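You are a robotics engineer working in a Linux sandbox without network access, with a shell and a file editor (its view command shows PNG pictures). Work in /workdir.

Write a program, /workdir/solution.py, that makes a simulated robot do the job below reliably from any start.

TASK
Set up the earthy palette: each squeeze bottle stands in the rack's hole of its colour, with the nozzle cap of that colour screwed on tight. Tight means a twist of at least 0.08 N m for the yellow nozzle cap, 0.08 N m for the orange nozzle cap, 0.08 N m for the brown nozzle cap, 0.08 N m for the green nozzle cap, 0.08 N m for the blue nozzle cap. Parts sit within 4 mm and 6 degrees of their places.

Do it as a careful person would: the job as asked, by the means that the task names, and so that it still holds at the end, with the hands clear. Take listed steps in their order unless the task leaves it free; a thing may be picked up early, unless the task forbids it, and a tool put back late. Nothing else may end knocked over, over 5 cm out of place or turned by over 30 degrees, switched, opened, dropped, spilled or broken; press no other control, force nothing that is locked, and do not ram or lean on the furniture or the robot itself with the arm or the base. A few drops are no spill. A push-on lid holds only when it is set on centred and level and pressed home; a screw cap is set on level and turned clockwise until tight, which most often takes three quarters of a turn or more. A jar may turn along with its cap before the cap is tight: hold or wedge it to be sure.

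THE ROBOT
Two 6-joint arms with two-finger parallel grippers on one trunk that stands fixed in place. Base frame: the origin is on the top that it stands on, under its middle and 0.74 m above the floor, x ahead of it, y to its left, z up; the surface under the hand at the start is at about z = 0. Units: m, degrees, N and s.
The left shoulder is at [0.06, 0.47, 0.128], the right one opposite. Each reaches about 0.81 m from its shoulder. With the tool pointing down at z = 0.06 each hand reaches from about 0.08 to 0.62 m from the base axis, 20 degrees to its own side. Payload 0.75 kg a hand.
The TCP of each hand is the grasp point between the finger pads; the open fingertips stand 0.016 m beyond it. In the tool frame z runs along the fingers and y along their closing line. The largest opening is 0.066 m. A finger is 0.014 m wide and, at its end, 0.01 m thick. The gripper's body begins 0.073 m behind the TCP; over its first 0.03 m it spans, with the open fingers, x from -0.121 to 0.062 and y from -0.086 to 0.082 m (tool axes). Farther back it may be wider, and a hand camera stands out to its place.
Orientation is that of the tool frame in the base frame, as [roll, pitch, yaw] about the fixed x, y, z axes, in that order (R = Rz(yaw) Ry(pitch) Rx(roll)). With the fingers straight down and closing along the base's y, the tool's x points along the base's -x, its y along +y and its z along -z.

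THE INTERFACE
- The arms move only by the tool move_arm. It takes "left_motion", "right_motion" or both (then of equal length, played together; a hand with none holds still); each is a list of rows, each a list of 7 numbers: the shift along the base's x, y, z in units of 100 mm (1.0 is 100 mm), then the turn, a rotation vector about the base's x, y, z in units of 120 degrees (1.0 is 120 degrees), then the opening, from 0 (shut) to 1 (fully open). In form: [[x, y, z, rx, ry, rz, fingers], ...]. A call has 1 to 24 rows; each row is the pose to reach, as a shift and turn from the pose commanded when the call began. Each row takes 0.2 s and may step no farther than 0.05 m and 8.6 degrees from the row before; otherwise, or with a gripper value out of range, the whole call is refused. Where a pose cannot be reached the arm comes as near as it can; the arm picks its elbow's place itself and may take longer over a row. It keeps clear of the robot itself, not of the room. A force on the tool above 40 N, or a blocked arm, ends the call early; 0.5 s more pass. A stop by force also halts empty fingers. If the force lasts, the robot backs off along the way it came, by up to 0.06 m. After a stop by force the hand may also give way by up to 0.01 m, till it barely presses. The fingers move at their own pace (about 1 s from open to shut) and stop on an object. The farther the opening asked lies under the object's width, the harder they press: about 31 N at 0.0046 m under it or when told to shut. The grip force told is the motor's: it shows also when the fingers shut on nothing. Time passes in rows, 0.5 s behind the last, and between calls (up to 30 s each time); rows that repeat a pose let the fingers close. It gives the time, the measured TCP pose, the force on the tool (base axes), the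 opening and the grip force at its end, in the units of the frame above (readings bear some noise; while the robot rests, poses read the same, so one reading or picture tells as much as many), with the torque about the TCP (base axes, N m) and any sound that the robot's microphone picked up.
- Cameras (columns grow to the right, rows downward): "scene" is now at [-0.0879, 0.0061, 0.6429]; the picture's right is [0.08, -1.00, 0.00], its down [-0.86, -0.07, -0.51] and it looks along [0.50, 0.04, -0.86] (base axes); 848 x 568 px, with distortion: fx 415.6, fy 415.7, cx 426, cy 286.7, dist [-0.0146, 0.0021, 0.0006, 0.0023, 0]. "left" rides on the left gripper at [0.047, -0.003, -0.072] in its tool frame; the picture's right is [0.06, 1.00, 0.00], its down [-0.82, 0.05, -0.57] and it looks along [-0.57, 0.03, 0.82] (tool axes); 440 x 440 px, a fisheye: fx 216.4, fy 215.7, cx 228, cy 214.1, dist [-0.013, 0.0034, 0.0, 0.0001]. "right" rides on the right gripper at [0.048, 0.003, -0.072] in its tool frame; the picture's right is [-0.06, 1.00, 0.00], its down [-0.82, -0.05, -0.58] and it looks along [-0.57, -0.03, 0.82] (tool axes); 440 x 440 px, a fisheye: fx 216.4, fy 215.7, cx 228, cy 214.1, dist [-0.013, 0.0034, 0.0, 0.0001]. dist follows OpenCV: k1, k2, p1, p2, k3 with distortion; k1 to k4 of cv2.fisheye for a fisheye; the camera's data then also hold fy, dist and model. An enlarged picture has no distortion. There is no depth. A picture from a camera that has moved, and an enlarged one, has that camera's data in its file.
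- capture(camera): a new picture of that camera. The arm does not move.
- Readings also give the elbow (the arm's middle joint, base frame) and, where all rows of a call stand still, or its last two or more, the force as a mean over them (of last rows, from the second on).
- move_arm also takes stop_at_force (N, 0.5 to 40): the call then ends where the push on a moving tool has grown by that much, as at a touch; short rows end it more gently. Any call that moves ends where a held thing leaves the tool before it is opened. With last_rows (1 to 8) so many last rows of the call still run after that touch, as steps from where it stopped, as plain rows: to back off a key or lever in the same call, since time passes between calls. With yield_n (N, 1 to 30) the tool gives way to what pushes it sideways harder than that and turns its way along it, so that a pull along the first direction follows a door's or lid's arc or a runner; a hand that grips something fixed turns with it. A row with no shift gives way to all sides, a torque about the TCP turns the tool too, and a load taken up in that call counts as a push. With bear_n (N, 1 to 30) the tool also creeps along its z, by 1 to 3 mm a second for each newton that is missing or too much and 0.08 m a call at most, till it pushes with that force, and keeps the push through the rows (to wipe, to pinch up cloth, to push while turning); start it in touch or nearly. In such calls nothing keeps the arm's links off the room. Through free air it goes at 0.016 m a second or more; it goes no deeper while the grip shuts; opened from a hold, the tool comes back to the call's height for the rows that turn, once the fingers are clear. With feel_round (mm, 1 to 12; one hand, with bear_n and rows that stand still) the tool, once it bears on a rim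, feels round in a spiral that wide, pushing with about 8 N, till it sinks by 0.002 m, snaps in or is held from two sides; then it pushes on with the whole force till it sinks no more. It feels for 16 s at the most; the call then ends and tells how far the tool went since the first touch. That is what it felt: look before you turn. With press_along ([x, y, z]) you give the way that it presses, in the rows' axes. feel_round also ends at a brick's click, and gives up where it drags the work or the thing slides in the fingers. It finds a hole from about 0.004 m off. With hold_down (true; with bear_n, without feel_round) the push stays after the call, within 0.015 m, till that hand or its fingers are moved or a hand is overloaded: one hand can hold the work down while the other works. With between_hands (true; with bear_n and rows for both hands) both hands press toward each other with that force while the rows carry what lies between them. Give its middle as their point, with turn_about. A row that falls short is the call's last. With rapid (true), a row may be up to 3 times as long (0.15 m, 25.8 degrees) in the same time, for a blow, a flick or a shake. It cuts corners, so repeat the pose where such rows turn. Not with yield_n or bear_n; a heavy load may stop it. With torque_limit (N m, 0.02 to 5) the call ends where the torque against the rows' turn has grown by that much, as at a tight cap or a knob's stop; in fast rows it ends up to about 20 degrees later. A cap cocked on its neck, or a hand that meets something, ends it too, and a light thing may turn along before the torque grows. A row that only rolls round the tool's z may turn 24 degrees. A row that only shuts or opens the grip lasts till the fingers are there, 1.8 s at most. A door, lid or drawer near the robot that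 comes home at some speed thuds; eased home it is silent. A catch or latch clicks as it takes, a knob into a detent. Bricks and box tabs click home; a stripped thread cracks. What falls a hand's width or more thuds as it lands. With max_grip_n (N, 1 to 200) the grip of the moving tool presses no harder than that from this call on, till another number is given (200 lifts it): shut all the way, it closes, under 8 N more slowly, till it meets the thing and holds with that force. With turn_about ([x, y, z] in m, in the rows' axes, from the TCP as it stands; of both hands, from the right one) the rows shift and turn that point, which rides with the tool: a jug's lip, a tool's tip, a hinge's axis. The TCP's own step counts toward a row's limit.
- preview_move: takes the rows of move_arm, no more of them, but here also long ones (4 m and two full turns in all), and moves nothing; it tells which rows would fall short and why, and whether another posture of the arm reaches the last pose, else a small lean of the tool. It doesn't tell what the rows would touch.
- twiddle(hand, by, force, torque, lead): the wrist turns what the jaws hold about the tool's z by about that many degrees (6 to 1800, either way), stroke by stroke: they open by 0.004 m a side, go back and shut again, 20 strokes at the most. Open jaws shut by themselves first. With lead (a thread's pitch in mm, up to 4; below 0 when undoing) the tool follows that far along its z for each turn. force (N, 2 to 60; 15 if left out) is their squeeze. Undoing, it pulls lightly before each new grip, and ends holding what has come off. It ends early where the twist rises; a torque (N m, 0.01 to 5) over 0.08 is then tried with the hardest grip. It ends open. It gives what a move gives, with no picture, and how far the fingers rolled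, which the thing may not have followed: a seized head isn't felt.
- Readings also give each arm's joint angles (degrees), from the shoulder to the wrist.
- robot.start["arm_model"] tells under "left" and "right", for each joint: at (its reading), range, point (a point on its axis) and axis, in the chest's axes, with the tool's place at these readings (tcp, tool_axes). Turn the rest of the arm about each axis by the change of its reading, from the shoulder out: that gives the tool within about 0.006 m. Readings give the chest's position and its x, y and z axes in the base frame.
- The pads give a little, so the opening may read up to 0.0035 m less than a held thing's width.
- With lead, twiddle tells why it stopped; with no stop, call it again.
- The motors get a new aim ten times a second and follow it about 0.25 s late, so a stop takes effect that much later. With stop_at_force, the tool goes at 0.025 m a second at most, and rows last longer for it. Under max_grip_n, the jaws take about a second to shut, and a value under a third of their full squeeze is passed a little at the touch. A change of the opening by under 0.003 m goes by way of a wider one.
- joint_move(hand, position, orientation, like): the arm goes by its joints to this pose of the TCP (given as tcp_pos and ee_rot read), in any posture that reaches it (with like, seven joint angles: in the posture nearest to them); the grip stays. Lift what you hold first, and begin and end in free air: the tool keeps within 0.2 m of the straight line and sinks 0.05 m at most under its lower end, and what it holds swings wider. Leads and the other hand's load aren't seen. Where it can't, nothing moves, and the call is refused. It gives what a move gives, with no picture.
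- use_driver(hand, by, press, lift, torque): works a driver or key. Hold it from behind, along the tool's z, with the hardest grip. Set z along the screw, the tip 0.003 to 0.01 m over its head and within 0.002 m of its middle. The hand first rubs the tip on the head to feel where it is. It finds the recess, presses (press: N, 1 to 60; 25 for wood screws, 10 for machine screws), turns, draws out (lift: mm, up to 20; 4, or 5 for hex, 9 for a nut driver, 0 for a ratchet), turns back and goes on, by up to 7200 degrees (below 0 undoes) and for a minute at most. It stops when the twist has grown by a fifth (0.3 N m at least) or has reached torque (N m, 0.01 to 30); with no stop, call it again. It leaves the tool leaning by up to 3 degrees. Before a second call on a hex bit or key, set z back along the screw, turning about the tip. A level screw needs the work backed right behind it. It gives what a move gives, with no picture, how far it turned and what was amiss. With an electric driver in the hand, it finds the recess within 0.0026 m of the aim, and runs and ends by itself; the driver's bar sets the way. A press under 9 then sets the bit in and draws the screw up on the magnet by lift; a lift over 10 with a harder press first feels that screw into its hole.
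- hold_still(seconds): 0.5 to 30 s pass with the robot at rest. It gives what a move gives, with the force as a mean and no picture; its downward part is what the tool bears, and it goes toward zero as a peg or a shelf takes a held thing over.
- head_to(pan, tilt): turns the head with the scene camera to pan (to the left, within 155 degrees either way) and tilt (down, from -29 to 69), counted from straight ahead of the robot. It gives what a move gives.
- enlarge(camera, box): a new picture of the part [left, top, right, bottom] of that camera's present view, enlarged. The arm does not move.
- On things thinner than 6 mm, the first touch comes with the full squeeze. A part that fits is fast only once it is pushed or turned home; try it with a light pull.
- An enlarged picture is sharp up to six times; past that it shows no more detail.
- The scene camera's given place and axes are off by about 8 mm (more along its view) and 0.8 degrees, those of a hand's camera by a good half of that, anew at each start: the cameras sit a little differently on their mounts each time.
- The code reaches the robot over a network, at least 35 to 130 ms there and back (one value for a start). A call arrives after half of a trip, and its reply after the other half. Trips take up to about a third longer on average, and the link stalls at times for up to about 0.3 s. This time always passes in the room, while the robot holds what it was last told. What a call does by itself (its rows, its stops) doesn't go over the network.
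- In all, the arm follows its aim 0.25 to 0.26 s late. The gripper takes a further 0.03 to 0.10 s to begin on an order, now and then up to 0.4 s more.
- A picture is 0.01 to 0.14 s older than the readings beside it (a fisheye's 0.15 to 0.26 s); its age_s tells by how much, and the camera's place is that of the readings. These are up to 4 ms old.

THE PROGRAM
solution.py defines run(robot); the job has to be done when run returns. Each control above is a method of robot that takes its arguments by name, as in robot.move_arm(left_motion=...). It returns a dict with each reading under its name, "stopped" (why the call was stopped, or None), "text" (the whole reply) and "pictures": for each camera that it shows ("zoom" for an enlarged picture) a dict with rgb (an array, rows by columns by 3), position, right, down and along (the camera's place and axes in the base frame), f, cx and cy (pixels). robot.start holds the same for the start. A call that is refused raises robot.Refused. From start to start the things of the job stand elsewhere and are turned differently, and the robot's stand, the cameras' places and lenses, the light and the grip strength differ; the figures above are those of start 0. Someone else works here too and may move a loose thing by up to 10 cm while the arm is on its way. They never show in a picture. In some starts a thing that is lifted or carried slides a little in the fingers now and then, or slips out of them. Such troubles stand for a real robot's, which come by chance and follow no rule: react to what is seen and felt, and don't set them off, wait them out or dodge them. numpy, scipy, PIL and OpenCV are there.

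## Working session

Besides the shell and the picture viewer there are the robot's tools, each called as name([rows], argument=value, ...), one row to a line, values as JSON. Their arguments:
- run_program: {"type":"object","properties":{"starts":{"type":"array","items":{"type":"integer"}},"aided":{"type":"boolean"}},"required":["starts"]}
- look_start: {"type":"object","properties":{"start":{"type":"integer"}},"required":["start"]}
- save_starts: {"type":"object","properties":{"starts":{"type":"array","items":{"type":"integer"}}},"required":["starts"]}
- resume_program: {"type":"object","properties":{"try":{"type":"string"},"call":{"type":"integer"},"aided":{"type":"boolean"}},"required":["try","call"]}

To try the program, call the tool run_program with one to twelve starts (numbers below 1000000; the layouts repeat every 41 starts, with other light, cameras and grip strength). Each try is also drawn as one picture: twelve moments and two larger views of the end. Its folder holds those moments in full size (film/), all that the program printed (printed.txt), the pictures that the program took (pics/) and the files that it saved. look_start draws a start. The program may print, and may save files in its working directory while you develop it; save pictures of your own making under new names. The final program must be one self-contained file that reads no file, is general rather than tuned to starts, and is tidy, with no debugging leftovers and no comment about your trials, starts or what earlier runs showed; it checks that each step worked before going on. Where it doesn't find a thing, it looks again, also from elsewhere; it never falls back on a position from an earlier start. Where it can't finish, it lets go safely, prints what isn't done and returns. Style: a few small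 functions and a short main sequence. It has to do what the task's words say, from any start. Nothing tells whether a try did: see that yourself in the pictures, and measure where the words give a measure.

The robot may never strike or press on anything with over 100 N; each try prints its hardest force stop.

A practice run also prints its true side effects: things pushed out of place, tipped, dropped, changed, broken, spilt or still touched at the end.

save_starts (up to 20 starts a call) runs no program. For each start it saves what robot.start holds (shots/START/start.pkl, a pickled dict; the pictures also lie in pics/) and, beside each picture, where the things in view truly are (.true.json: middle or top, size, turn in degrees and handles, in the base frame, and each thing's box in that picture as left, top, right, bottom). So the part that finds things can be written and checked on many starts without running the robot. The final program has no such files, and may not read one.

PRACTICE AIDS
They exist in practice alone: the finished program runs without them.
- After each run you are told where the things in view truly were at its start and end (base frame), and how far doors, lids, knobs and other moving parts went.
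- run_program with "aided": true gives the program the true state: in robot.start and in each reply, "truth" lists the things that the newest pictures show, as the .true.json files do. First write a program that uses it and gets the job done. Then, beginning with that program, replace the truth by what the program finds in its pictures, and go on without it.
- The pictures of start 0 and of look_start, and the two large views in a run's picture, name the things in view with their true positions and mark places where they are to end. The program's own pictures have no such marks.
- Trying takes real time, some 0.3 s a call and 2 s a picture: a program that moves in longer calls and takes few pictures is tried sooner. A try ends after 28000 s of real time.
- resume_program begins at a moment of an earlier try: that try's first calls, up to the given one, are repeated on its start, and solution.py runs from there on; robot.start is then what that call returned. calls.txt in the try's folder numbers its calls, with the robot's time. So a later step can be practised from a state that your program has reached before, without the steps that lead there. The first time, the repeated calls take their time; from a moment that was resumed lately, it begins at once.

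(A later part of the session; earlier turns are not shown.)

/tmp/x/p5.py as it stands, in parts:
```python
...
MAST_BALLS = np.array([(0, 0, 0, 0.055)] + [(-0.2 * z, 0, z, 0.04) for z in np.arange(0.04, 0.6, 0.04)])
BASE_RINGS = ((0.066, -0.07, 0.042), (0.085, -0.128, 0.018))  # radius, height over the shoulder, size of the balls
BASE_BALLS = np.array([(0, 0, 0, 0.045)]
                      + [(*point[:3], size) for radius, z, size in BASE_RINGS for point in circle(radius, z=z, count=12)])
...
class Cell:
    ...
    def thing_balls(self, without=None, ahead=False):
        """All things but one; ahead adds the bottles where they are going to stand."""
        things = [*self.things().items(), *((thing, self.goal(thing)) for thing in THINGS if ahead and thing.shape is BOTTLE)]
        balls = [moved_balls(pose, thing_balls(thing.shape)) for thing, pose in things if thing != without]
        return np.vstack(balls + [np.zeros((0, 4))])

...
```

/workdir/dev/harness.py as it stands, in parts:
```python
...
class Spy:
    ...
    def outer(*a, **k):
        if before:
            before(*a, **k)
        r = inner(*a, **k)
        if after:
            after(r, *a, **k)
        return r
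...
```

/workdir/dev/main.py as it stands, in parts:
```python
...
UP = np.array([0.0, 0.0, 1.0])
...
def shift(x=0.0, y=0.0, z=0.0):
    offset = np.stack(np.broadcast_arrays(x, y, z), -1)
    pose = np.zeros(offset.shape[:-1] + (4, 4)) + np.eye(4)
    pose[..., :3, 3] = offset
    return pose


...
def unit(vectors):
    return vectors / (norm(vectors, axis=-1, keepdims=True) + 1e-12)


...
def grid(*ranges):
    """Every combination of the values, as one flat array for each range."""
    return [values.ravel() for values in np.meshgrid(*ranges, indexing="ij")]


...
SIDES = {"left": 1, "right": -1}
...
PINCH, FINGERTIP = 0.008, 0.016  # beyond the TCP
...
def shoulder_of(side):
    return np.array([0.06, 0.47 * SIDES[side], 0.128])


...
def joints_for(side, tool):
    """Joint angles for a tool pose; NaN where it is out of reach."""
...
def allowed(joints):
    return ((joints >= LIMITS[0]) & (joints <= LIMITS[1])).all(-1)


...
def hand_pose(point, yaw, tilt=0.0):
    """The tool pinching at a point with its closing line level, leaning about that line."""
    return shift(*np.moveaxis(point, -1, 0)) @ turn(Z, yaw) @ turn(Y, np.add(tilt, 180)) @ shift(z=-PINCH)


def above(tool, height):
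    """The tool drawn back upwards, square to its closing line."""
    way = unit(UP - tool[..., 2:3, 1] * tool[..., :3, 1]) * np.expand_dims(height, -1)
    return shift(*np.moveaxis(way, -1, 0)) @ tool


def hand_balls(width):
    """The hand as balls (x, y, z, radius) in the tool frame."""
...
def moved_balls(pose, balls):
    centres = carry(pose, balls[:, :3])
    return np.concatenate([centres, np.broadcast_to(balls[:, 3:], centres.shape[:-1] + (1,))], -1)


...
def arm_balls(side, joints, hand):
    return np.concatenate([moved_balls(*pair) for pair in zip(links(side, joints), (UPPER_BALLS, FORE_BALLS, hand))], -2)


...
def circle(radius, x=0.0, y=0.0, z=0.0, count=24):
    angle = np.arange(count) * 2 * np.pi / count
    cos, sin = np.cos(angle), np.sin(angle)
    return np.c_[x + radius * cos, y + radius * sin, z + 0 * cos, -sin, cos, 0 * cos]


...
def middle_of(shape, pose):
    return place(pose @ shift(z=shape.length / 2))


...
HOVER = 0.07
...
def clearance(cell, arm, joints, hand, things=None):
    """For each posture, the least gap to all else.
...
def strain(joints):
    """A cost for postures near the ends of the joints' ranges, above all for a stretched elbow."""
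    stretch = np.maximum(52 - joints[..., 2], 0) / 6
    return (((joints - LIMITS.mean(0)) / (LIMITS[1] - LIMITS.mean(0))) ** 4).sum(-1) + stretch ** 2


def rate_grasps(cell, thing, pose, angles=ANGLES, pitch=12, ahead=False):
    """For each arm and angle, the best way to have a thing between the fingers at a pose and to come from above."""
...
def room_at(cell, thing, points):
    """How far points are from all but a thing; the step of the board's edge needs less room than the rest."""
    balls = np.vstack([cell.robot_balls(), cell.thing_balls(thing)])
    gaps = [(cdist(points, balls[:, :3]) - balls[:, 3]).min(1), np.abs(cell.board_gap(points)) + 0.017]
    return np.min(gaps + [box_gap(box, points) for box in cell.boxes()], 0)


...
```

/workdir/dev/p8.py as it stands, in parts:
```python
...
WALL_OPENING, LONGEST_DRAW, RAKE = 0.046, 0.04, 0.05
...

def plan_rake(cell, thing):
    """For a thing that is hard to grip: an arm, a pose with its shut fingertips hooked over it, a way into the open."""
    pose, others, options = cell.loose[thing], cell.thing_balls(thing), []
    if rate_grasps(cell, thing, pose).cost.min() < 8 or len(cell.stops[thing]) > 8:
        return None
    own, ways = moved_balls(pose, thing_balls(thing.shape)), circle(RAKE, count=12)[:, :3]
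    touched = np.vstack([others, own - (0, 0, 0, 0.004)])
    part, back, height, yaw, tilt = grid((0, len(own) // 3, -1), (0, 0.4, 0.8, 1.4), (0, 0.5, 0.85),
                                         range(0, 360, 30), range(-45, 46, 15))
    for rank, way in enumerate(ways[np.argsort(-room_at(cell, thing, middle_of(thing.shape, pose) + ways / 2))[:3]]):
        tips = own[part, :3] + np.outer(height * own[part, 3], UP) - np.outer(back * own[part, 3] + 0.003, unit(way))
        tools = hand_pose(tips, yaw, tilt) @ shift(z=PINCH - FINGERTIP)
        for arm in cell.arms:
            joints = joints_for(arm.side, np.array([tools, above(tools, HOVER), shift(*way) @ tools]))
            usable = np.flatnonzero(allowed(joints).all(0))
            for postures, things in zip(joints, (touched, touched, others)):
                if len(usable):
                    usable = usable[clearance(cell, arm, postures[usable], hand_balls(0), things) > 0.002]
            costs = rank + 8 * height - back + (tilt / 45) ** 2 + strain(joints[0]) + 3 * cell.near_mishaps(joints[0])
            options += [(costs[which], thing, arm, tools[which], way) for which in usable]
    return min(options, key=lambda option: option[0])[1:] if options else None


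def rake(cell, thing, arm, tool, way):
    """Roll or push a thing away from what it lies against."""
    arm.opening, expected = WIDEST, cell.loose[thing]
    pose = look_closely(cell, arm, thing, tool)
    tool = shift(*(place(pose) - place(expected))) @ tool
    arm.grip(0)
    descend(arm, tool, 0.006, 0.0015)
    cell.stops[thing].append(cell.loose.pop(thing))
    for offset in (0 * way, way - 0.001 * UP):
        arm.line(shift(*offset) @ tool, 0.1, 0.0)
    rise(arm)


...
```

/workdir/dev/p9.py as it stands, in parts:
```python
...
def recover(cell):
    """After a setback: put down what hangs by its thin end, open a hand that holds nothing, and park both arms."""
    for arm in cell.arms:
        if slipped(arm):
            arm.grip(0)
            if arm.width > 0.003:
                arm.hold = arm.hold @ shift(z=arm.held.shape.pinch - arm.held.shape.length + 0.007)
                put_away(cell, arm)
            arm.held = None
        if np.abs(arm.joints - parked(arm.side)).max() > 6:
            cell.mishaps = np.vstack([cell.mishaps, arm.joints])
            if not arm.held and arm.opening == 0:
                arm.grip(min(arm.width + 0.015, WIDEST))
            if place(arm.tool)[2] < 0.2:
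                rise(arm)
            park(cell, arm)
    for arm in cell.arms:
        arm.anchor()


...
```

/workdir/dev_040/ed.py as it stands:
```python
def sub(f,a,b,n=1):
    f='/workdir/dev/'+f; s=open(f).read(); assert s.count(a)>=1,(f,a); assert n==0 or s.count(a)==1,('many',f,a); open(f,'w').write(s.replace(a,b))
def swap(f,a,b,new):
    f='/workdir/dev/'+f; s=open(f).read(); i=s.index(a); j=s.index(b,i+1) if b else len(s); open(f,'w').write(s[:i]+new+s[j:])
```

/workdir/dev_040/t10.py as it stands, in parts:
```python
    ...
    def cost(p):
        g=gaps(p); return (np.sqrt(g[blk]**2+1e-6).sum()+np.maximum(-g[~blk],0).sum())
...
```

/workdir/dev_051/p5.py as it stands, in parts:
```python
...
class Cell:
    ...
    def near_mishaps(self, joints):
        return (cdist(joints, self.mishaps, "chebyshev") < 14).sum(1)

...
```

```bash
cd /workdir/dev; cat p4.py p5.py
```

```text
# ---------------------------------------------------------------- cameras and arms

class Camera:
    """A camera whose true pose differs from the given one by errors that calibration finds."""

    def __init__(self, robot, name):
        self.robot, self.name, self.grey = robot, name, np.ones(3)
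        self.errors = np.zeros(len(self.DOUBT))

    def develop(self, picture):
        view = View(picture, self.grey)
        view.pose = self.true_pose(view)
        return view

    def look(self):
        """A picture taken at rest."""
        time.sleep(0.3)
        self.view = self.develop(self.robot.capture(camera=self.name)["pictures"][self.name])
        return self.view


class Head(Camera):
    DOUBT = np.array([0.008, 0.008, 0.012, 0.8, 0.8, 0.8])

    def __init__(self, robot):
        super().__init__(robot, "scene")
        self.pans = cycle((0, 8, -8))

    def aim_anew(self):
        self.robot.head_to(pan=next(self.pans), tilt=60)

    def true_pose(self, view):
        pivot = shift(*place(view.given))
        return pivot @ nudge(self.errors) @ inv(pivot) @ view.given

    def close_up(self, point, radius=0.1):
        """An enlarged picture of what lies round a point of the last one."""
        view = self.view
        half = view.size * np.clip(radius * view.focal[1] / norm(point - place(view.pose)) / view.size[1], 1 / 12, 0.4)
        centre = np.clip(view.project(point[None])[0], half, view.size - half)
        box = np.r_[centre - half, centre + half].astype(int).tolist()
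        return self.develop(self.robot.enlarge(camera=self.name, box=box)["pictures"]["zoom"])


ROW_LIMITS = np.array([0.05, 8.6])
WIDEST = 0.066
STIFFNESS = np.array([4.6, 4.0])  # of shoulder and elbow, N m for each degree
BREAKAWAY = 1.0  # the lead that the shoulder takes up before it pushes


def parked(side):
    return joints_for(side, hand_pose(np.array([0.38, 0.42 * SIDES[side], 0.26]), -9 * SIDES[side]))


def spaced(points, lengths, steps):
    """Points along a polyline at the given distances from its start."""
    distances = np.r_[0, np.cumsum(lengths + 1e-9)]
    return np.stack([np.interp(steps, distances, column) for column in points.T], -1)


def filled(route, pitch):
    """A route of joint angles with steps of no more than a pitch."""
    lengths = np.abs(np.diff(route, axis=0)).max(1)
    return spaced(route, lengths, np.linspace(0, lengths.sum(), int(lengths.sum() / pitch) + 8))


class Arm(Camera):
    """One arm with its camera: what is commanded, where it truly is, and what it holds."""

    DOUBT = np.repeat([2, 2, 0.004, 0.5], 3)  # the joints' zeros, then the camera's mount

    def __init__(self, robot, side):
        super().__init__(robot, side)
        self.side, self.opening, self.held, self.hold = side, WIDEST, None, None
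        self.note(robot.start)
        self.lens = inv(self.tool) @ View(robot.start["pictures"][side]).pose
        self.anchor()

    def note(self, reply):
        tool = shift(*reply[self.side + "_tcp_pos"])
        tool[:3, :3] = Rotation.from_euler("xyz", reply[self.side + "_ee_rot"], degrees=True).as_matrix()
        self.reading, self.width = joints_for(self.side, tool), reply[self.side + "_grip_width"]
        self.twist, self.push = np.dot(reply[self.side + "_ft_torque"], -tool[:3, 2]), reply[self.side + "_contact_force"][2]

    @property
    def joints(self):
        return self.reading + self.errors[:6]

    @property
    def tool(self):
        return tool_at(self.side, self.joints)

    def develop(self, picture):
        view = View(picture, self.grey)
        view.reading = self.reading
        view.in_front = view.blockers = moved_balls(self.tool, hand_balls(self.width)[FINGERS])
        view.pose = self.true_pose(view)
        return view

    def true_pose(self, view):
        tool, read = tool_at(self.side, view.reading + self.errors[:6]), tool_at(self.side, view.reading)
        return tool @ nudge(self.errors[6:]) @ inv(read) @ view.given

    def anchor(self):
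        """Command the parking pose absolutely, so that later relative commands are known exactly."""
        self.command = parked(self.side) - self.errors[:6]
        tool = tool_at(self.side, self.command)
        angles = Rotation.from_matrix(tool[:3, :3]).as_euler("xyz", degrees=True)
        self.note(self.robot.joint_move(hand=self.side, position=place(tool).tolist(), orientation=angles.tolist()))
        self.sag = self.command - self.reading

    def motion(self, commands):
        """Joint commands as the robot takes them, one to a row."""
        steps = step_between(tool_at(self.side, self.command), tool_at(self.side, commands))
        rows = np.c_[steps * np.repeat([10, 1 / 120], 3), np.full(len(commands), self.opening / WIDEST)]
        return {self.side + "_motion": rows.tolist()}

    def send(self, commands):
        for part in np.array_split(commands, -(-len(commands) // 24)):
            reply = self.robot.move_arm(**self.motion(part))
            self.note(reply)
            self.command = part[-1]
            if reply["stopped"] or "out of reach" in reply["text"]:
                self.command = self.reading + self.sag
                raise Setback(f"the {self.side} arm was stopped: {reply['stopped'] or 'out of reach'}")

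    def admits(self, joints):
        """Whether the robot, which keeps clear of itself, lets the arm go straight to a posture."""
        command = joints - self.errors[:6] + self.sag + friction(self.side, joints) * np.sign(joints - self.joints)
        return "short" not in self.robot.preview_move(**self.motion(command[None]))["text"]

    def follow(self, waypoints, speed, learning):
        """Move through true joint angles at a share of the top speed, leading each joint by its sag and friction.

        What is missed at the end is put down to sag by the share `learning`, which must be 0 in contact.
        """
        route = filled(np.vstack([self.joints, waypoints]), 0.5) - self.errors[:6]
        lag, commands = self.command - self.reading - self.sag, [self.command]
        for previous, joints in zip(route, route[1:]):
            most = friction(self.side, joints)
            lag = np.clip(np.clip(lag, -most, most) + (joints - previous) / 0.15 * most, -most, most)
            commands.append(joints + self.sag + lag)
        self.glide(np.array(commands), speed)
        self.sag += learning * np.clip(route[-1] - self.reading, -1.5, 1.5)

    def glide(self, commands, speed):
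        """Play a path of joint commands at an even pace, easing into its end."""
        tools = tool_at(self.side, commands)
        lengths = (norm(step_between(tools[:-1], tools[1:]).reshape(-1, 2, 3), axis=-1) / ROW_LIMITS).max(1)
        paces = np.cumsum([1] * int(lengths.sum() / speed + 0.7) + [0.4])
        self.send(spaced(commands, lengths, lengths.sum() * paces / paces[-1]))

    def line(self, tool, speed=0.35, learning=0.5):
        """Move the tool straight to a pose, as far as the arm's reach lets it."""
        start = self.tool
        step = step_between(start, tool)
        tools = [shift(*place(start)) @ nudge(step * part) @ shift(*-place(start)) @ start for part in np.linspace(0.2, 1, 5)]
        route = joints_for(self.side, within_reach(self.side, np.array(tools)))
        if not np.all(np.abs(np.diff(np.vstack([self.joints, route]), axis=0)) < 40):
            raise Setback(f"the {self.side} arm cannot move straight to its goal")
        self.follow(route, speed, learning)

    def settle(self, tool, tolerance):
        """Move the tool to a pose in free air and correct it until it is near enough or bears on something."""
        for slack in (0, 0, 0.0004, 0.0008, 0.0015, 0.003):
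            self.line(tool)
            miss = norm(place(tool) - place(self.tool))
            if miss < tolerance + slack or self.push > 20:
                break
        if miss > tolerance + 0.003:
            raise Setback(f"something is in the way of the {self.side} hand")

    def spin(self, angle):
        """Turn the wrist's twist joint alone."""
        self.send(self.command + np.outer(np.linspace(0, angle, int(abs(angle) / 22) + 2)[1:], np.eye(6)[5]))

    def press(self, force):
        """Bear straight down on what the tool rests on, loading shoulder and elbow so that it does not push sideways."""
        _, fore, tool = links(self.side, self.joints)
        levers = norm((place(tool) - [shoulder_of(self.side), place(fore)])[:, :2], axis=1)
        command = self.reading + self.sag
        command[1:3] += force * levers / STIFFNESS + [BREAKAWAY * (force > 0), 0]
        self.glide(np.array([self.command, command]), 0.3)

    def grip(self, opening):
        self.opening = opening
        self.send(self.command[None])


# ---------------------------------------------------------------- the workplace

THINGS = [Thing(colour, shape) for shape in (BOTTLE, CAP) for colour in COLOURS]
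THREAD, FULL_THREAD = 0.006, 720  # how far a cap screws down, and over what angle
MAST_BALLS = np.array([(0, 0, 0, 0.055)] + [(-0.2 * z, 0, z, 0.04) for z in np.arange(0.04, 0.6, 0.04)])
BASE_RINGS = ((0.066, -0.07, 0.042), (0.085, -0.128, 0.018))  # radius, height over the shoulder, size of the balls
BASE_BALLS = np.array([(0, 0, 0, 0.045)]
                      + [(*point[:3], size) for radius, z, size in BASE_RINGS for point in circle(radius, z=z, count=12)])


def slab(top, size):
    """A box, as the pose of its middle and its half size, from the pose of its top face."""
    return top @ shift(z=-size[2] / 2), np.divide(size, 2)


def levelled(rack):
    return shift(*place(rack)[:2], BOARD[2] + RACK[2]) @ turn(Z, heading(rack[:3, 0]))


def tipped(rack):
    return tilt_of(rack) > 2.5


def corners(box):
    return carry(box[0], np.transpose(grid(*np.outer(box[1], (-1, 1)))))


def box_gap(box, points):
    """Distance of points from a box; negative inside."""
    beyond = np.abs(carry(inv(box[0]), points)) - box[1]
    return norm(np.maximum(beyond, 0), axis=-1) + np.minimum(beyond.max(-1), 0)


class Cell:
    """The robot and what it knows of its workplace."""

    def __init__(self, robot):
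        self.head, self.arms = Head(robot), [Arm(robot, side) for side in SIDES]
        self.rack = self.holes = self.board = self.leaflet = None
        self.table = None  # its least and greatest x and y
        self.loose, self.placed, self.tight = {}, set(), set()
        self.stops = {thing: [] for thing in THINGS}  # where each has been put down on its way
        self.sweeps, self.mishaps = 0, np.zeros((0, 6))  # postures in which something went wrong
        self.rack_drawn = False

    def goal(self, thing):
        height = 0 if thing.shape is BOTTLE else BOTTLE.length - CAP.overlap - THREAD * (thing in self.tight)
        return self.rack @ shift(self.holes[thing.colour], HOLE_Y, height - BOTTLE.overlap)

    def things(self):
        return self.loose | {thing: self.goal(thing) for thing in self.placed}

    def held(self):
        return [arm.held for arm in self.arms if arm.held]

    def missing(self):
        return [thing for thing in THINGS if thing not in (*self.loose, *self.placed, *self.held())]

    def undone(self):
        return [thing for thing in THINGS if thing not in (self.tight if thing.shape is CAP else self.placed)]

    def forget(self, thing):
        self.loose.pop(thing, None)
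        self.placed.discard(thing)
        self.tight.discard(thing)

    def board_gap(self, points):
        """Distance from the board's edge as seen from above; negative over the board."""
        return box_gap((self.board, BOARD / 2 + UP), points)

    def overhang(self, pose):
        return self.board_gap(place(pose)[None])[0]

    def over_rack(self, point):
        return box_gap((self.rack, RACK / 2 + UP), point[None])[0] < 0

    def near_mishaps(self, joints):
        return (cdist(joints, self.mishaps, "chebyshev") < 14).sum(1)

    def floor_at(self, points):
        return BOARD[2] * (self.board_gap(points) < 0)

    def robot_balls(self, without=None):
        balls = [MAST_BALLS] + [moved_balls(shift(*shoulder_of(side)), BASE_BALLS) for side in SIDES]
        balls += [arm_balls(arm.side, arm.joints, hand_balls(arm.width)) for arm in self.arms if arm is not without]
        return np.vstack(balls)

    def thing_balls(self, without=None, ahead=False):
        """All things but one; ahead adds the bottles where they are going to stand."""
        things = [*self.things().items(), *((thing, self.goal(thing)) for thing in THINGS if ahead and thing.shape is BOTTLE)]
        balls = [moved_balls(pose, thing_balls(thing.shape)) for thing, pose in things if thing != without]
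        return np.vstack(balls + [np.zeros((0, 4))])

    def boxes(self):
        """Rack, leaflet and walls; as long as no thing has been found, also all the space where one may be."""
        (_, right), (back, _) = self.table
        boxes = [slab(self.rack, RACK), slab(self.leaflet @ shift(y=LEAFLET[1] / 2, z=0.005), (*(LEAFLET + 0.02), 0.06)),
                 slab(shift(back + 0.5, 0, 2), (1, 4, 4)), slab(shift(0, right - 0.5, 2), (4, 1, 4))]
        return boxes if self.things() else boxes + [slab(shift(0.4, 0, 0.13), (0.8, 1.2, 0.13))]


def find_rack(view, guess, reach, yaws, spread):
    """The best fit of the rack near a guess; its row of holes also matches when shifted by one."""
    start = search_plane(view, RACK_OUTLINE, guess, reach, yaws)
    starts = start @ shift(HOLES_X[np.abs(HOLES_X) < reach])
    return best_of(fit_outline(view, RACK_OUTLINE, pose, spread, (6, 4, 2, 1.5)) for pose in starts)


def tone_of(view, plane, size):
    """The colour in which a picture shows most of a rectangle."""
    x, y = grid(*np.linspace(-0.47, 0.47, 40) * np.array(size)[:2, None])
    points = carry(plane, np.c_[x, y, 0 * x])
    return np.median(sample(view.rgb, view.project(points[view.sees(points)])[None])[0], 0)


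def read_labels(cell, view):
    """The place of each colour's hole along the rack."""
    tones = np.array([tone_of(view, cell.rack @ shift(x, LABEL_Y), LABEL - 0.006) for x in HOLES_X])
    return dict(zip(COLOURS, HOLES_X[linear_sum_assignment(tint_gaps(tones, cell.head.grey)[:len(COLOURS)])[1]]))


def find_furniture(cell):
    """Find the grey board, the leaflet behind it and the edges of the table."""
    view = cell.head.look()
    board = search_plane(view, BOARD_OUTLINE, shift(0.3, 0, BOARD[2]) @ turn(Z, -90), 0.15, range(-8, 9))
    cell.board = fit_outline(view, BOARD_OUTLINE, board, FLAT, (3, 2)).pose
    cell.head.grey = view.grey = tone_of(view, cell.board, BOARD)
    plane = cell.board @ shift(y=BOARD[1] / 2 + 0.025, z=-BOARD[2]) @ turn(X, 90 - LEAFLET_LEAN)
    leaflet = search_plane(view, LEAFLET_OUTLINE, plane, 0.17, range(-2, 3))
    ray = place(leaflet) - place(view.pose)
    cell.leaflet = shift(*(-ray * leaflet[2, 3] / ray[2])) @ leaflet
    back, middle, _ = place(search_plane(view, TABLE_OUTLINE, shift(0.68) @ turn(Z, -90), 0.11, range(-1, 2), 0.005))
    cell.table = np.array([[back - TABLE[1], middle - TABLE[0] / 2], [back - 0.025, middle + TABLE[0] / 2]])


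# ---------------------------------------------------------------- calibration

def adjust(cell, sightings):
    """Fit the errors of cameras and joints, and the rack's place, to all sightings of it; gives their misfits."""
    cameras = [cell.head, *cell.arms]
    rack, spread = (cell.rack, FREE) if tipped(cell.rack) else (levelled(cell.rack), FLAT)
    doubts = [camera.DOUBT for camera in cameras] + [spread]

    def misses(values):
        *errors, step = np.split(values * np.concatenate(doubts), np.cumsum([len(doubt) for doubt in doubts[:-1]]))
        for camera, error in zip(cameras, errors):
            camera.errors = error
        cell.rack = rack @ nudge(step)
        gaps = np.array([inv(fit.pose) @ view.pose @ inv(camera.true_pose(view)) for camera, view, fit in sightings])
        gaps = np.array([fit.weight for _, _, fit in sightings]) @ step_between(np.eye(4), gaps @ cell.rack)[..., None]
        return np.r_[gaps.ravel() / 3, values]

    start = np.concatenate([camera.errors / camera.DOUBT for camera in cameras] + [np.zeros(6)])
    return norm(misses(least_squares(misses, start, max_nfev=8).x)[:-len(start)].reshape(-1, 6), axis=1)


def viewpoints(cell, arm, count):
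    """Postures from which the hand's camera looks down on the rack: the best first, then as unlike as can be."""
    x, y, z, yaw, tilt = grid(*np.linspace(-0.2, 0.2, 5) * [[1], [1]], (0.13, 0.18), np.arange(0, 360, 30), (-30, 0, 30))
    tools = hand_pose(place(cell.rack) + np.c_[x, y, z], yaw, tilt)
    seen, joints = carry(inv(tools @ arm.lens), corners(slab(cell.rack, RACK))), joints_for(arm.side, tools)
    merit = unit(seen)[..., 2].mean(1) + unit(place(tools @ arm.lens) - place(cell.rack))[:, 2] / 2
    usable = allowed(joints)
    usable[usable] = clearance(cell, arm, joints[usable], hand_balls(WIDEST)) > 0.015
    joints = joints[usable][np.argsort(-merit[usable])[:50]]
    spots, chosen = joints * [1, 1, 1, 0.7, 0.7, 0.3], [0]
    while len(chosen) < count:
        chosen.append(cdist(spots, spots[chosen]).min(1).argmax())
    return joints[chosen]


def sight(cell, sightings, camera, view, *guesses):
    """Add a picture of the rack to the calibration, if it agrees with those before."""
    fit = best_of(fit_outline(view, RACK_OUTLINE, guess, FREE, (10, 6, 4, 2, 1.5)) for guess in guesses)
    if fit.share > 0.6 and adjust(cell, sightings + [(camera, view, fit)]).max() < 6:
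        sightings.append((camera, view, fit))
        return True
    if not sightings:
        raise Setback("the rack is not to be seen")
    adjust(cell, sightings)
    return False


def calibrate_hand(cell, sightings, arm):
    """Take the hand's camera round the rack."""
    tones = []
    for joints in viewpoints(cell, arm, 10):
        travel(cell, arm, joints)
        view = arm.look()
        if sight(cell, sightings, arm, view, cell.rack, find_rack(view, cell.rack, 0.04, range(-12, 13, 2), FREE).pose):
            tones.append(tone_of(view, cell.board, BOARD))
        if len(tones) == 6:
            break
    park(cell, arm)
    if len(tones) < 4:
        raise Setback(f"the {arm.side} hand's pictures of the rack do not agree")
    arm.grey = np.median(tones, 0)


def calibrate(cell):
    """Learn how cameras and joints truly sit, from pictures of the rack."""
    for camera in (cell.head, *cell.arms):
        camera.errors = 0 * camera.DOUBT
    cell.head.aim_anew()
    cell.rack = find_rack(cell.head.look(), levelled(shift(0.3)), 0.3, np.arange(0, 360, 2.5), FREE).pose
    close_up, sightings = cell.head.close_up(place(cell.rack), 0.19), []
    sight(cell, sightings, cell.head, close_up, cell.rack)
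    find_furniture(cell)
    for arm in cell.arms:
        calibrate_hand(cell, sightings, arm)
    find_furniture(cell)
    close_up.pose = cell.head.true_pose(close_up)
    cell.holes = read_labels(cell, close_up)
```

```bash
cd /workdir/dev; cat p6.py; cat scen.py; cat t55.py; cat build.py
```

```text
# ---------------------------------------------------------------- finding the things

def erase_known(cell, view, without=None):
    """Blank out the colours of what is known to be there."""
    mast = np.vstack([circle(0.06)[:, :3], circle(0.04, -0.04, z=0.3)[:, :3]])
    rack = carry(cell.rack @ shift(z=np.array([0, -RACK[2]])), rectangle(*RACK[:2] + 0.003)[:, :3]).reshape(-1, 3)
    for points in (rack, carry(cell.leaflet, LEAFLET_OUTLINE[:, :3]), mast):
        view.erase(points)
    for thing, pose in cell.things().items():
        if thing != without:
            rims = [circle(radius + 0.003, z=height)[:, :3] for height, radius in thing.shape.profile]
            view.erase(carry(pose, np.vstack(rims)))


def grounded(cell, shape, pose, eye):
    """The pose moved along the line of sight until the thing rests on the board or wholly beside it, as suits best."""
    rise = middle_of(shape, resting(shape, np.zeros(3), 0, tilt_of(pose)))[2]
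    poses = np.array([slid_to_height(shape, pose, eye, floor + rise) for floor in (BOARD[2], 0)])
    return poses[int(cell.board_gap(middle_of(shape, poses)).sum() > 0.8 * shape.radius)]


def likely_rests(cell, view, thing, point, reach):
    """The ways to rest near a point that suit a picture's colours best, each with its merit as a share of the best."""
    shape, eye, last_yaw = thing.shape, place(view.pose), heading(cell.loose.get(thing, np.eye(4))[:3, 2])
    yaws, leans = (np.r_[0, values] for values in grid(last_yaw + np.arange(0, 360, 10), shape.rests[1:]))
    poses = shift(*point) @ turn(Z, yaws) @ turn(Y, leans) @ shift(z=-shape.length / 2)
    matches = match_colour(view, thing, np.array([grounded(cell, shape, pose, eye) for pose in poses]), reach)
    (most, _, favourite), kinds = matches[0], set()
    for rank, (merit, cover, pose) in enumerate(matches):
        kind = round(tilt_of(pose)), pose[:3, 2] @ favourite[:3, 2] > 0
        if (rank < 2 or kind not in kinds) and cover > 0.1 and merit > 0.6 * most:
            yield grounded(cell, shape, pose, eye), merit / most
        kinds.add(kind)


def locate(cell, view, thing, point, reach):
    """The pose in which a loose thing rests near a point, or None if the picture does not show it there."""
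    shape = thing.shape
    erase_known(cell, view, thing)
    view.block(cell.thing_balls(thing))
    fits = [(fit_thing(view, thing, pose, (0.004, 0.004, 0.002, 1.5, 1.5, 10)), merit)
            for pose, merit in likely_rests(cell, view, thing, point, reach)]
    fit, _ = max(fits, key=lambda pair: pair[0].share + pair[1] / 2, default=(None, 0))
    if fit is None or cell.over_rack(middle_of(shape, fit.pose)):
        return None
    if fit.share < max(0.42, fit_in_place(cell, view, thing).share):
        return None
    lean = tilt_of(fit.pose) * (tilt_of(fit.pose) > 20)
    yaw = heading(fit.pose[:3, 2]) * (lean > 0)
    return shift(*middle_of(shape, fit.pose)) @ turn(Z, yaw) @ turn(Y, lean) @ shift(z=-shape.length / 2)


def still_there(view, thing, pose):
    """Whether a picture shows a thing's colour just where it is thought to be."""
    _, cover, match = match_colour(view, thing, pose[None], 0.015)[0]
    return cover > 0.25 and norm(place(match) - place(pose)) < 0.006


def patches(cell, view, thing):
    """Points over the table behind which a picture shows most of a thing's colour."""
    plane, window = shift(0.3, 0, 0.03), round(thing.shape.radius / 0.0015)
    flat = cv2.blur(flatten(view, view.shows(COLOURS.index(thing.colour)), plane, 0.75, 0.003), (window, window))
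    y, x = 0.003 * (np.indices(flat.shape) - len(flat) // 2)
    points = carry(plane, np.dstack([x, y, 0 * x]))
    flat *= ((points[..., :2] > cell.table[0]) & (points[..., :2] < cell.table[1])).all(-1)
    for _ in range(3):
        _, peak, _, spot = cv2.minMaxLoc(flat)
        if peak > 0.2:
            yield points[spot[::-1]]
        cv2.circle(flat, spot, 2 * window, 0, -1)


def search(cell, camera, thing):
    """Look for a thing lying or standing loose in a camera's last picture."""
    erase_known(cell, camera.view, thing)
    for point in patches(cell, camera.view, thing):
        view = camera.close_up(point) if camera is cell.head else camera.view
        pose = locate(cell, view, thing, point, 0.7 * thing.shape.length)
        if pose is not None:
            cell.loose[thing] = pose
            return


def fit_in_place(cell, view, thing):
    """How a bottle in its hole, or a cap on its bottle, fits a picture; the share is 0 without its colour there."""
    view.block(cell.thing_balls(thing))
    fit = fit_thing(view, thing, cell.goal(thing), (0.002, 0.002, 0.002, 1, 1, 1))
    there = fit.share and norm(place(fit.pose) - place(cell.goal(thing))) < 0.007
    return fit if there and match_colour(view, thing, fit.pose[None], 0.002)[0][1] > 0.1 else fit._replace(share=0.0)


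def track_rack(cell, view):
    """Follow the rack if it has been shifted."""
    view.block(cell.thing_balls())
    fit = fit_outline(view, RACK_OUTLINE, cell.rack, FLAT, (4, 2, 1.5))
    if fit.share < 0.5:
        fit = best_of([fit, find_rack(view, cell.rack, 0.13, np.arange(-45, 46, 2.5), FLAT)])
    if fit.share > 0.35:
        cell.rack = fit.pose


def seen_in_place(cell, thing):
    return fit_in_place(cell, cell.head.close_up(place(cell.goal(thing))), thing).share > 0.45


def survey(cell):
    """With the arms parked, check on the loose things, or on the finished palette, and look for all that are amiss."""
    view = cell.head.look()
    view.in_front = cell.robot_balls()
    track_rack(cell, view)
    for cap in [cap for cap in cell.tight if not cell.undone() and not seen_in_place(cell, cap)]:
        cell.forget(cap)
        cell.forget(Thing(cap.colour, BOTTLE))
    doubted = [thing for thing, pose in cell.loose.items() if not still_there(view, thing, pose)]
    for thing in doubted + cell.missing():
        search(cell, cell.head, thing)
    for thing in cell.missing():
        if seen_in_place(cell, thing):
            cell.placed.add(thing)


def sweep(cell):
    """Look for missing things with the hands' cameras, from above the whole table."""
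    for arm in cell.arms:
        for x, y, yaw in ((0.4, 0.32, 0), (0.4, 0.14, -45), (0.22, 0.14, -45), (0.22, 0.14, -150), (0.4, 0.32, 130)):
            joints = joints_for(arm.side, hand_pose(np.array([x, y * SIDES[arm.side], 0.24]), yaw * SIDES[arm.side]))
            if cell.missing() and allowed(joints) and clearance(cell, arm, joints[None], hand_balls(WIDEST))[0] > 0.02:
                travel(cell, arm, joints)
                arm.look()
                for thing in cell.missing():
                    search(cell, arm, thing)
        park(cell, arm)




# ================================================================ SCENARIOS (development only)
def lay(cell, thing, target):
    first, leave = rate_grasps(cell, thing, cell.loose[thing]), rate_grasps(cell, thing, target)
    totals = first.cost + leave.cost
    slot = np.unravel_index(totals.argmin(), totals.shape)
    log("LAY", short(thing), totals.min())
    move = Move(totals.min(), thing, cell.arms[slot[0]], Grasps(*(p[slot] for p in first)), Grasps(*(p[slot] for p in leave)), target, False)
    if not np.isfinite(move.cost):
        return None
    pick(cell, move)
    set_down(cell, move)
    stock(cell)
    return move.arm


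def shove(cell, arm, thing, way):
    pose, best = cell.loose[thing], None
    tip = middle_of(thing.shape, pose) - unit(way) * (thing.shape.radius + 0.012) - 0.003 * UP
    for tilt in (0, 15, -15, 30, -30, 45, -45):
        for yaw in heading(way) + np.array([0, 180, 90, -90]):
            tool = hand_pose(tip, yaw, tilt) @ shift(z=-0.008)
            joints = joints_for(arm.side, np.array([tool, above(tool, HOVER), shift(*(way + 0.005 * unit(way))) @ tool]))
            if best is None and allowed(joints).all() and clearance(cell, arm, joints, hand_balls(0), cell.thing_balls(thing)).min() > -0.002:
                best = tool
    log("SHOVE", short(thing), best is not None)
    if best is not None:
        arm.grip(0)
        hover_over(cell, arm, best)
        descend(arm, best, 0, 0.002)
        arm.line(shift(*(way + 0.005 * unit(way))) @ best, 0.08, 0.0)
        arm.line(best, 0.2, 0.0)
        rise(arm)
        arm.grip(WIDEST)
        cell.forget(thing)
        stock(cell)
    log("  now", H["truth"].get(tname(thing)))


def scenario(cell):
    rx, ry, _ = place(cell.rack)
    if rx < 0.13:
        arm, grasp, goal = plan_draw(cell)
        draw_rack(cell, arm, grasp, shift(-0.018) @ cell.rack)
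        park(cell, arm)
        cell.head.look()
        log("TIPPED?", H["truth"].get("paint bottle rack"))
        Cell.__init__(cell, cell.head.robot)
        return
    front, along = cell.rack[:3, 1] * -np.sign(cell.rack[0, 1]), cell.rack[:3, 0]
    foot = place(cell.rack) * [1, 1, 0] + [0, 0, 0.014]
    lists = {BOTTLE: ["base", "rack1"], CAP: ["rack", "edge", "base"] if rx < 0.32 else ["base", "rack", "edge"]}
    for thing in [t for t, p in cell.loose.items() if tilt_of(p) > 20]:
        kind, r = lists[thing.shape].pop(0), thing.shape.radius
        side = "left" if place(cell.loose[thing])[1] > 0 else "right"
        out = turn(Z, -80 * SIDES[side])[:3, 0]
        point, yaw, way = {"base": (shoulder_of(side) * [1, 1, 0] + 0.155 * out, heading(out) + 90, -(0.05 - r + 0.002) * out),
                           "rack": (foot + 0.09 * front + 0.05 * along, heading(front) + 90, -(0.049 - r) * front),
                           "rack1": (foot + 0.09 * front - 0.09 * along, heading(front) + 90, -(0.049 - r) * front),
                           "edge": (np.array([place(cell.board)[0] - 0.155 - 0.04, 0.17 * SIDES[side], 0]), 90, np.array([0.026, 0, 0]))}[kind]
        log("STAGE", short(thing), kind)
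        try:
            arm = lay(cell, thing, resting(thing.shape, point, yaw, thing.shape.rests[-1])) or lay(cell, thing, resting(thing.shape, point, yaw + 180, thing.shape.rests[-1]))
            if arm:
                shove(cell, arm, thing, way)
        except Setback:
            recover(cell)
            stock(cell)


stock = take_stock


def take_stock(cell):
    stock(cell)
    if not H.get("staged"):
        H["staged"] = True
        scenario(cell)
        log("STAGED")
        stock(cell)
from t53 import *
def show(name,c,th,pose):
    t0=time.time(); r=plan_rake(c,th)
    if r is None: print(name,'NONE'); return
    _,arm,tool,way=r; tip=place(inv(pose)@tool@shift(z=.016)); d=place(tool@shift(z=.016))-place(pose@shift(z=tip[2]))
    print(name,arm.side,'way %.0f along %.0f back %.0f up %.0f tilt %.0f %.1fs'%(heading(way),tip[2]*1e3,norm(d[:2])*1e3,d[2]*1e3,180-tilt_of(tool),time.time()-t0),'ring %.0f'%(1e3*(np.hypot(norm((b:=moved_balls(tool,hand_balls(0)[FINGERS]))[:,:2]-shoulder_of('left')[:2],axis=1)-.07,b[:,2]-.058)-.042-b[:,3]).min()),flush=True)
for a in (-104,-80):
 for R in (.117,.122,.127,.133):
  for s in (1,-1):
    c=base(); p=shoulder_of('left')*[1,1,0]+turn(Z,a)[:3,0]*R; pose=resting(BOTTLE,p,a+90*s,90); c.loose[B]=pose
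    show(f'{a} {R} {s}',c,B,pose)
for name,th,pose in cases():
    if "-45" in name or "104-" in name or name.endswith("0.02") or name.startswith(('b90 base','c90','b0','c0')): continue
    c=base(); c.loose[th]=pose
    if th is C: c.placed.add(B)
    if not np.isfinite(rate_grasps(c,th,pose).cost.min()): show(name,c,th,pose)
import glob,sys
s=''.join(open(f).read() for f in sorted(glob.glob('/workdir/dev/p[0-9].py'))).rstrip()+'\n'
open('/workdir/dev/main.py','w').write(s)
if len(sys.argv)>1: open('/workdir/solution.py','w').write(s+(open('/workdir/dev/harness.py').read() if sys.argv[1]=='dev' else ''))
```

```bash
cd /workdir/dev; cat > e22.py <<'E'
from ed import *
sub('p5.py','''                      + [(*point[:3], size) for radius, z, size in BASE_RINGS for point in circle(radius, z=z, count=12)])
''','''                      + [(*point[:3], size) for radius, z, size in BASE_RINGS for point in circle(radius, z=z, count=12)])
TRUNK_BALLS = np.vstack([MAST_BALLS] + [moved_balls(shift(*shoulder_of(side)), BASE_BALLS) for side in SIDES])
''')
sub('p5.py','''        balls = [MAST_BALLS] + [moved_balls(shift(*shoulder_of(side)), BASE_BALLS) for side in SIDES]
        balls += [arm_balls(arm.side, arm.joints, hand_balls(arm.width)) for arm in self.arms if arm is not without]
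        return np.vstack(balls)
''','''        arms = [arm_balls(arm.side, arm.joints, hand_balls(arm.width)) for arm in self.arms if arm is not without]
        return np.vstack([TRUNK_BALLS, *arms])
''')
swap('p8.py','def plan_rake','def rake(','''def rakings(cell, thing, way):
    """Every pose, with its cost and its arm, from which the shut fingertips can move a thing along a way."""
    own = moved_balls(cell.loose[thing], thing_balls(thing.shape))
    others = np.vstack([cell.thing_balls(thing), TRUNK_BALLS + (0, 0, 0, 0.012)])
    touched = np.vstack([others, own - (0, 0, 0, 0.004)])
    part, back, height, yaw, tilt = grid((0, len(own) // 3, -1), (0, 0.4, 0.8, 1.4), (0, 0.5, 0.85, 1),
                                         range(0, 360, 30), range(-45, 46, 15))
    tips = own[part, :3] + np.outer(height * own[part, 3], UP) - np.outer(back * own[part, 3] + 0.003, unit(way))
    tools = hand_pose(tips, yaw, tilt) @ shift(z=PINCH - FINGERTIP)
    for arm in cell.arms:
        joints = joints_for(arm.side, np.array([tools, above(tools, HOVER), shift(*way / 2) @ tools, shift(*way) @ tools]))
        usable = np.flatnonzero(allowed(joints).all(0) & ((height <= 1) & (np.hypot(back, height) < 1.5)))
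        for postures, things in zip(joints, (touched, touched, others, others)):
            if len(usable):
                usable = usable[clearance(cell, arm, postures[usable], hand_balls(0), things) > 0.001]
        costs = 8 * height - back + (tilt / 45) ** 2 + strain(joints[0]) + 3 * cell.near_mishaps(joints[0])
        yield from ((costs[which], arm, tools[which]) for which in usable)


def plan_rake(cell, thing):
    """For a thing that is hard to grip: an arm, a pose with its shut fingertips behind it and a way into the open."""
    if rate_grasps(cell, thing, cell.loose[thing]).cost.min() < 8 or len(cell.stops[thing]) > 8:
        return None
    ways = circle(RAKE, count=12)[:, :3]
    ways = ways[np.argsort(-room_at(cell, thing, middle_of(thing.shape, cell.loose[thing]) + ways / 2))[:6]]
    options = [(rank + cost, thing, *pose, way) for rank, way in enumerate(ways) for cost, *pose in rakings(cell, thing, way)]
    return min(options, key=lambda option: option[0])[1:] if options else None


''')
sub('p9.py','if not arm.held and arm.opening == 0:','if not arm.held and arm.opening == 0 and arm.width > 0.003:')
E
cat ed.py; cp p5.py p5.bak; cp p8.py p8.bak; cp p9.py p9.bak; python e22.py && python build.py && OMP_NUM_THREADS=1 python t55.py; cat t53.py
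```

```text
def sub(f,a,b,n=1):
    f='/workdir/dev/'+f; s=open(f).read(); assert s.count(a)>=1,(f,a); assert n==0 or s.count(a)==1,('many',f,a); open(f,'w').write(s.replace(a,b))
def swap(f,a,b,new):
    f='/workdir/dev/'+f; s=open(f).read(); i=s.index(a); j=s.index(b,i+1) if b else len(s); open(f,'w').write(s[:i]+new+s[j:])
-104 0.117 1 left way -150 along 103 back 8 up 0 tilt 30 3.3s ring 6
-104 0.117 -1 left way -30 along 112 back 5 up 0 tilt 30 2.3s ring 14
-104 0.122 1 left way -150 along 107 back 12 up 0 tilt 30 2.1s ring 9
-104 0.122 -1 left way -60 along 107 back 12 up 0 tilt 30 2.1s ring 9
-104 0.127 1 left way -120 along 100 back 17 up 0 tilt 30 2.2s ring 6
-104 0.127 -1 left way -60 along 107 back 12 up 0 tilt 30 2.4s ring 14
-104 0.133 1 left way -120 along 100 back 17 up 0 tilt 30 2.3s ring 11
-104 0.133 -1 left way -60 along 107 back 12 up 0 tilt 30 2.3s ring 19
-80 0.117 1 left way -150 along 111 back 6 up 0 tilt 30 2.6s ring 13
-80 0.117 -1 left way -30 along 104 back 7 up 0 tilt 30 2.5s ring 8
-80 0.122 1 left way -120 along 106 back 13 up 0 tilt 30 3.2s ring 6
-80 0.122 -1 left way -30 along 108 back 11 up 0 tilt 30 3.1s ring 10
-80 0.127 1 left way -30 along -10 back 20 up 0 tilt 30 2.9s ring 8
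-80 0.127 -1 left way -60 along 101 back 16 up 0 tilt 30 3.5s ring 7
-80 0.133 1 left way -90 along 98 back 17 up 0 tilt 30 3.7s ring 8
-80 0.133 -1 left way -60 along 101 back 16 up 0 tilt 30 3.8s ring 13
b90 rack 0 left way -120 along 110 back 9 up -0 tilt 15 4.3s ring 234
b90 rackback 0 left way -30 along 101 back 10 up 0 tilt 45 2.7s ring 321
b90 leaflet 0 left way 120 along -13 back 15 up -0 tilt 30 1.6s ring 469
b90 rack 0.005 left way -150 along 104 back 15 up 0 tilt 15 4.4s ring 246
b90 rackback 0.005 left way -30 along 104 back 15 up 0 tilt 30 2.9s ring 338
c113 base-104+ 0 left way -30 along -13 back 6 up -2 tilt 45 2.1s ring 10
c113 rack 0 left way -120 along 29 back 6 up 4 tilt 30 3.9s ring 262
c113 rackback 0 left way -90 along 31 back 3 up 8 tilt 45 2.7s ring 372
c113 edge 0 left way 180 along 10 back 23 up 0 tilt 0 5.2s ring 224
c113 mast 0 right way 90 along -3 back 2 up -5 tilt 45 5.7s ring 350
c113 leaflet 0 left way 90 along -11 back 3 up -8 tilt 30 1.5s ring 442
c113 base-104+ 0.005 left way -30 along -10 back 7 up -8 tilt 30 2.0s ring 11
c113 rack 0.005 left way -150 along 24 back 11 up 2 tilt 30 4.0s ring 266
c113 rackback 0.005 left way -90 along 31 back 3 up 8 tilt 45 2.8s ring 376
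c113 edge 0.005 left way 180 along 10 back 23 up 0 tilt 0 6.1s ring 222
c113 mast 0.005 right way 90 along -11 back 3 up -8 tilt 30 5.6s ring 358
c113 leaflet 0.005 left way 150 along -4 back 20 up 2 tilt 30 1.5s ring 441
c113 base-104+ 0.01 left way -30 along -10 back 7 up -8 tilt 30 2.2s ring 10
c113 rack 0.01 left way -150 along 24 back 11 up 2 tilt 30 4.1s ring 263
c113 rackback 0.01 left way -60 along 29 back 6 up 4 tilt 30 2.9s ring 374
from fake import *
import sys
def base(n=39):
    c,T,st=fake_cell(n); c.placed={t for t in THINGS if t.colour!='orange'}; c.tight={t for t in c.placed if t.shape is CAP}; return c
B,C=Thing('orange',BOTTLE),Thing('orange',CAP)
def cases():
    c=base(); rx,ry,_=place(c.rack); bx=place(c.board)[0]-.155
    for th,lean in ((B,90),(C,90),(C,113),(B,0),(C,0)):
        r=th.shape.radius; nm=th.shape.name[0]+str(lean)
        for g in (0,.005,.01,.02):
            for a in (-104,-45):
                for s in (1,-1)[:1+(lean>0)]:
                    p=shoulder_of('left')*[1,1,0]+turn(Z,a)[:3,0]*(.105+r+g); yield f'{nm} base{a}{"+-"[s<0]} {g}',th,resting(th.shape,p,a+90*s,lean)
            yield f'{nm} rack {g}',th,resting(th.shape,np.array([rx-.041-r-g,ry+.05,.014]),90,lean)
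            yield f'{nm} rackback {g}',th,resting(th.shape,np.array([rx+.041+r+g,ry+.05,.014]),90,lean)
            yield f'{nm} edge {g}',th,resting(th.shape,np.array([bx-r-g,.15,0]),90,lean)
            yield f'{nm} mast {g}',th,resting(th.shape,np.array([.055+r+g,0.01,0]),90,lean)
            yield f'{nm} leaflet {g}',th,resting(th.shape,np.array([place(c.leaflet)[0]-r-g-.004,0.1,.014*(r+g+.004>.026)]),90,lean)
if __name__=='__main__':
  for name,th,pose in cases():
    c=base(); c.loose[th]=pose
    if th is C: c.placed.add(B)
    k=rate_grasps(c,th,pose).cost.min()
    if not np.isfinite(k): print(name,end='; ',flush=True)
```

```bash
cd /workdir/dev; python - <<'E'
from ed import *
sub('p8.py',"usable = np.flatnonzero(allowed(joints).all(0) & ((height <= 1) & (np.hypot(back, height) < 1.5)))","usable = np.flatnonzero(allowed(joints).all(0))")
E
rm -f p?.bak; python build.py dev; cat scen.py >> ../solution.py; cat harness.py | head -120
```

```text
# ================================================================ HARNESS (development only)
import traceback, pickle, sys
np.set_printoptions(precision=1, suppress=True, linewidth=200)
H = {"truth": {}, "clock": 0, "file": None, "cell": None}


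def log(*a):
    print("%4.0f" % H["clock"], *a, file=H["file"], flush=True)


def tname(t):
    return f"{t.colour} {'squeeze bottle' if t.shape is BOTTLE else 'nozzle cap'}"


def short(t):
    return t.colour[:2] + t.shape.name[0].upper()


def terr(t, pose):
    tr = H["truth"].get(tname(t))
    if tr is None or pose is None:
        return "-"
    return f"{(carry(H.get('frame', np.eye(4)), middle_of(t.shape, pose)[None])[0] - tr['centre']) * 1000} tilt {tilt_of(pose):.0f}/{tr['tilt']}"


def rack_err(pose):
    t = H["truth"].get("paint bottle rack")
    return "-" if t is None else step_between(shift(*t["centre"][:2], 0.048) @ turn(Z, t["yaw"]), pose) * [1e3, 1e3, 1e3, 1, 1, 1]


class Spy:
    def __init__(self, robot):
        self.robot, self.start, self.Refused = robot, robot.start, robot.Refused
        self.take(robot.start)

    def take(self, reply):
        H["clock"], H["reply"] = reply.get("clock", H["clock"]), reply
        H["fresh"] = {t["name"] for t in reply.get("truth") or []}
        for t in reply.get("truth") or []:
            H["truth"][t["name"]] = t
        if "sound" in reply["text"].lower() or "heard" in reply["text"].lower():
            log("SOUND", [l for l in reply["text"].split("\n") if "sound" in l.lower() or "heard" in l.lower()])
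        if "out of reach" in reply["text"].lower():
            log("SHORT", [l[:200] for l in reply["text"].split("\n") if "short" in l.lower()])
        return reply

    def __getattr__(self, name):
        H["calls"] = H.get("calls", 0) + 1

        def call(**kw):
            reply = self.take(getattr(self.robot, name)(**kw))
            for side in SIDES:
                if side + "_motion" in kw and name == "move_arm":
                    print(H["calls"], "%.1f" % H["clock"], side[0], len(kw[side + "_motion"]), np.array(reply[side + "_tcp_pos"]) * 1000, "q", np.delete(reply[side + "_joint angles"], 2),
                          "F", reply[side + "_contact_force"], "T", reply[side + "_ft_torque"], "w %.1f" % (1000 * reply[side + "_grip_width"]), (reply["stopped"] or "")[:90], file=H["trace"], flush=True)
            return reply
        return call


def wrap(name, after=None, before=None, owner=None):
    space = globals()
    inner = getattr(owner, name) if owner else space[name]

    def outer(*a, **k):
        if before:
            before(*a, **k)
        r = inner(*a, **k)
        if after:
            after(r, *a, **k)
        return r
    setattr(owner, name, outer) if owner else space.__setitem__(name, outer)


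def keep(view, **more):
    H["kept"] = H.get("kept", 0) + 1
    data = dict(view.__dict__, **more)
    data["rgb"] = data["rgb"].astype(np.uint8)
    for k in ("tones", "paints", "light"):
        data.pop(k, None)
    data["truth"] = dict(H["truth"])
    pickle.dump(data, open("v%03d.pkl" % H["kept"], "wb"))
    return "v%03d" % H["kept"]


def cell_state(cell):
    return dict(rack=cell.rack, board=cell.board, leaflet=cell.leaflet, table=cell.table, loose={short(t): p for t, p in cell.loose.items()},
                placed=[short(t) for t in cell.placed], tight=[short(t) for t in cell.tight])


def after_cal(r, cell):
    log("  sightings", H["cal"], "holes ok", np.allclose(list(cell.holes.values()), HOLES_X))
    for c in [cell.head, *cell.arms]:
        log("  cal", c.name, c.errors * np.where(c.DOUBT < 0.1, 1000, 1), c.grey)
    t = H["truth"].get("paint bottle rack")
    if t:
        H["frame"] = shift(*(np.array([*t["centre"][:2], 0.048]) - place(cell.rack)))
    lf, bd = H["truth"].get("palette leaflet"), H["truth"].get("bottle work board")
    log("  rack", rack_err(cell.rack), "board", bd and (place(cell.board) - bd["centre"]) * 1000, "leaflet", lf and (place(cell.leaflet) - lf["centre"]) * 1000, "table", cell.table.ravel() * 1000)


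def on_sink(r, arm, tool, target):
    t = arm.held
    tr, tb = H["truth"].get(tname(t)), H["truth"].get(tname(Thing(t.colour, BOTTLE)))
    rel = "" if tr is None or t.shape is BOTTLE else f"true rel {(np.array(tr['centre']) - tb['centre']) * 1000} tilts {tr['tilt']} {tb['tilt']}"
    log("   sink", r, (place(arm.tool) - place(tool)) * 1000, rel)


def on_glide(r, arm, commands, speed):
    import sys
    up = sys._getframe(2).f_locals
    if "route" in up:
        pickle.dump(dict(side=arm.side, t=H["clock"], route=up["route"], lag=up["lag"], learning=up["learning"], sag=arm.sag.copy(), command=arm.command, reading=arm.reading, held=arm.held and short(arm.held)), H["moves"])
        H["moves"].flush()


wrap("glide", on_glide, owner=Arm)
wrap("calibrate", after_cal)
wrap("find_rack", lambda r, view, *a: log("  find_rack %.2f" % r.share, rack_err(r.pose)))
```

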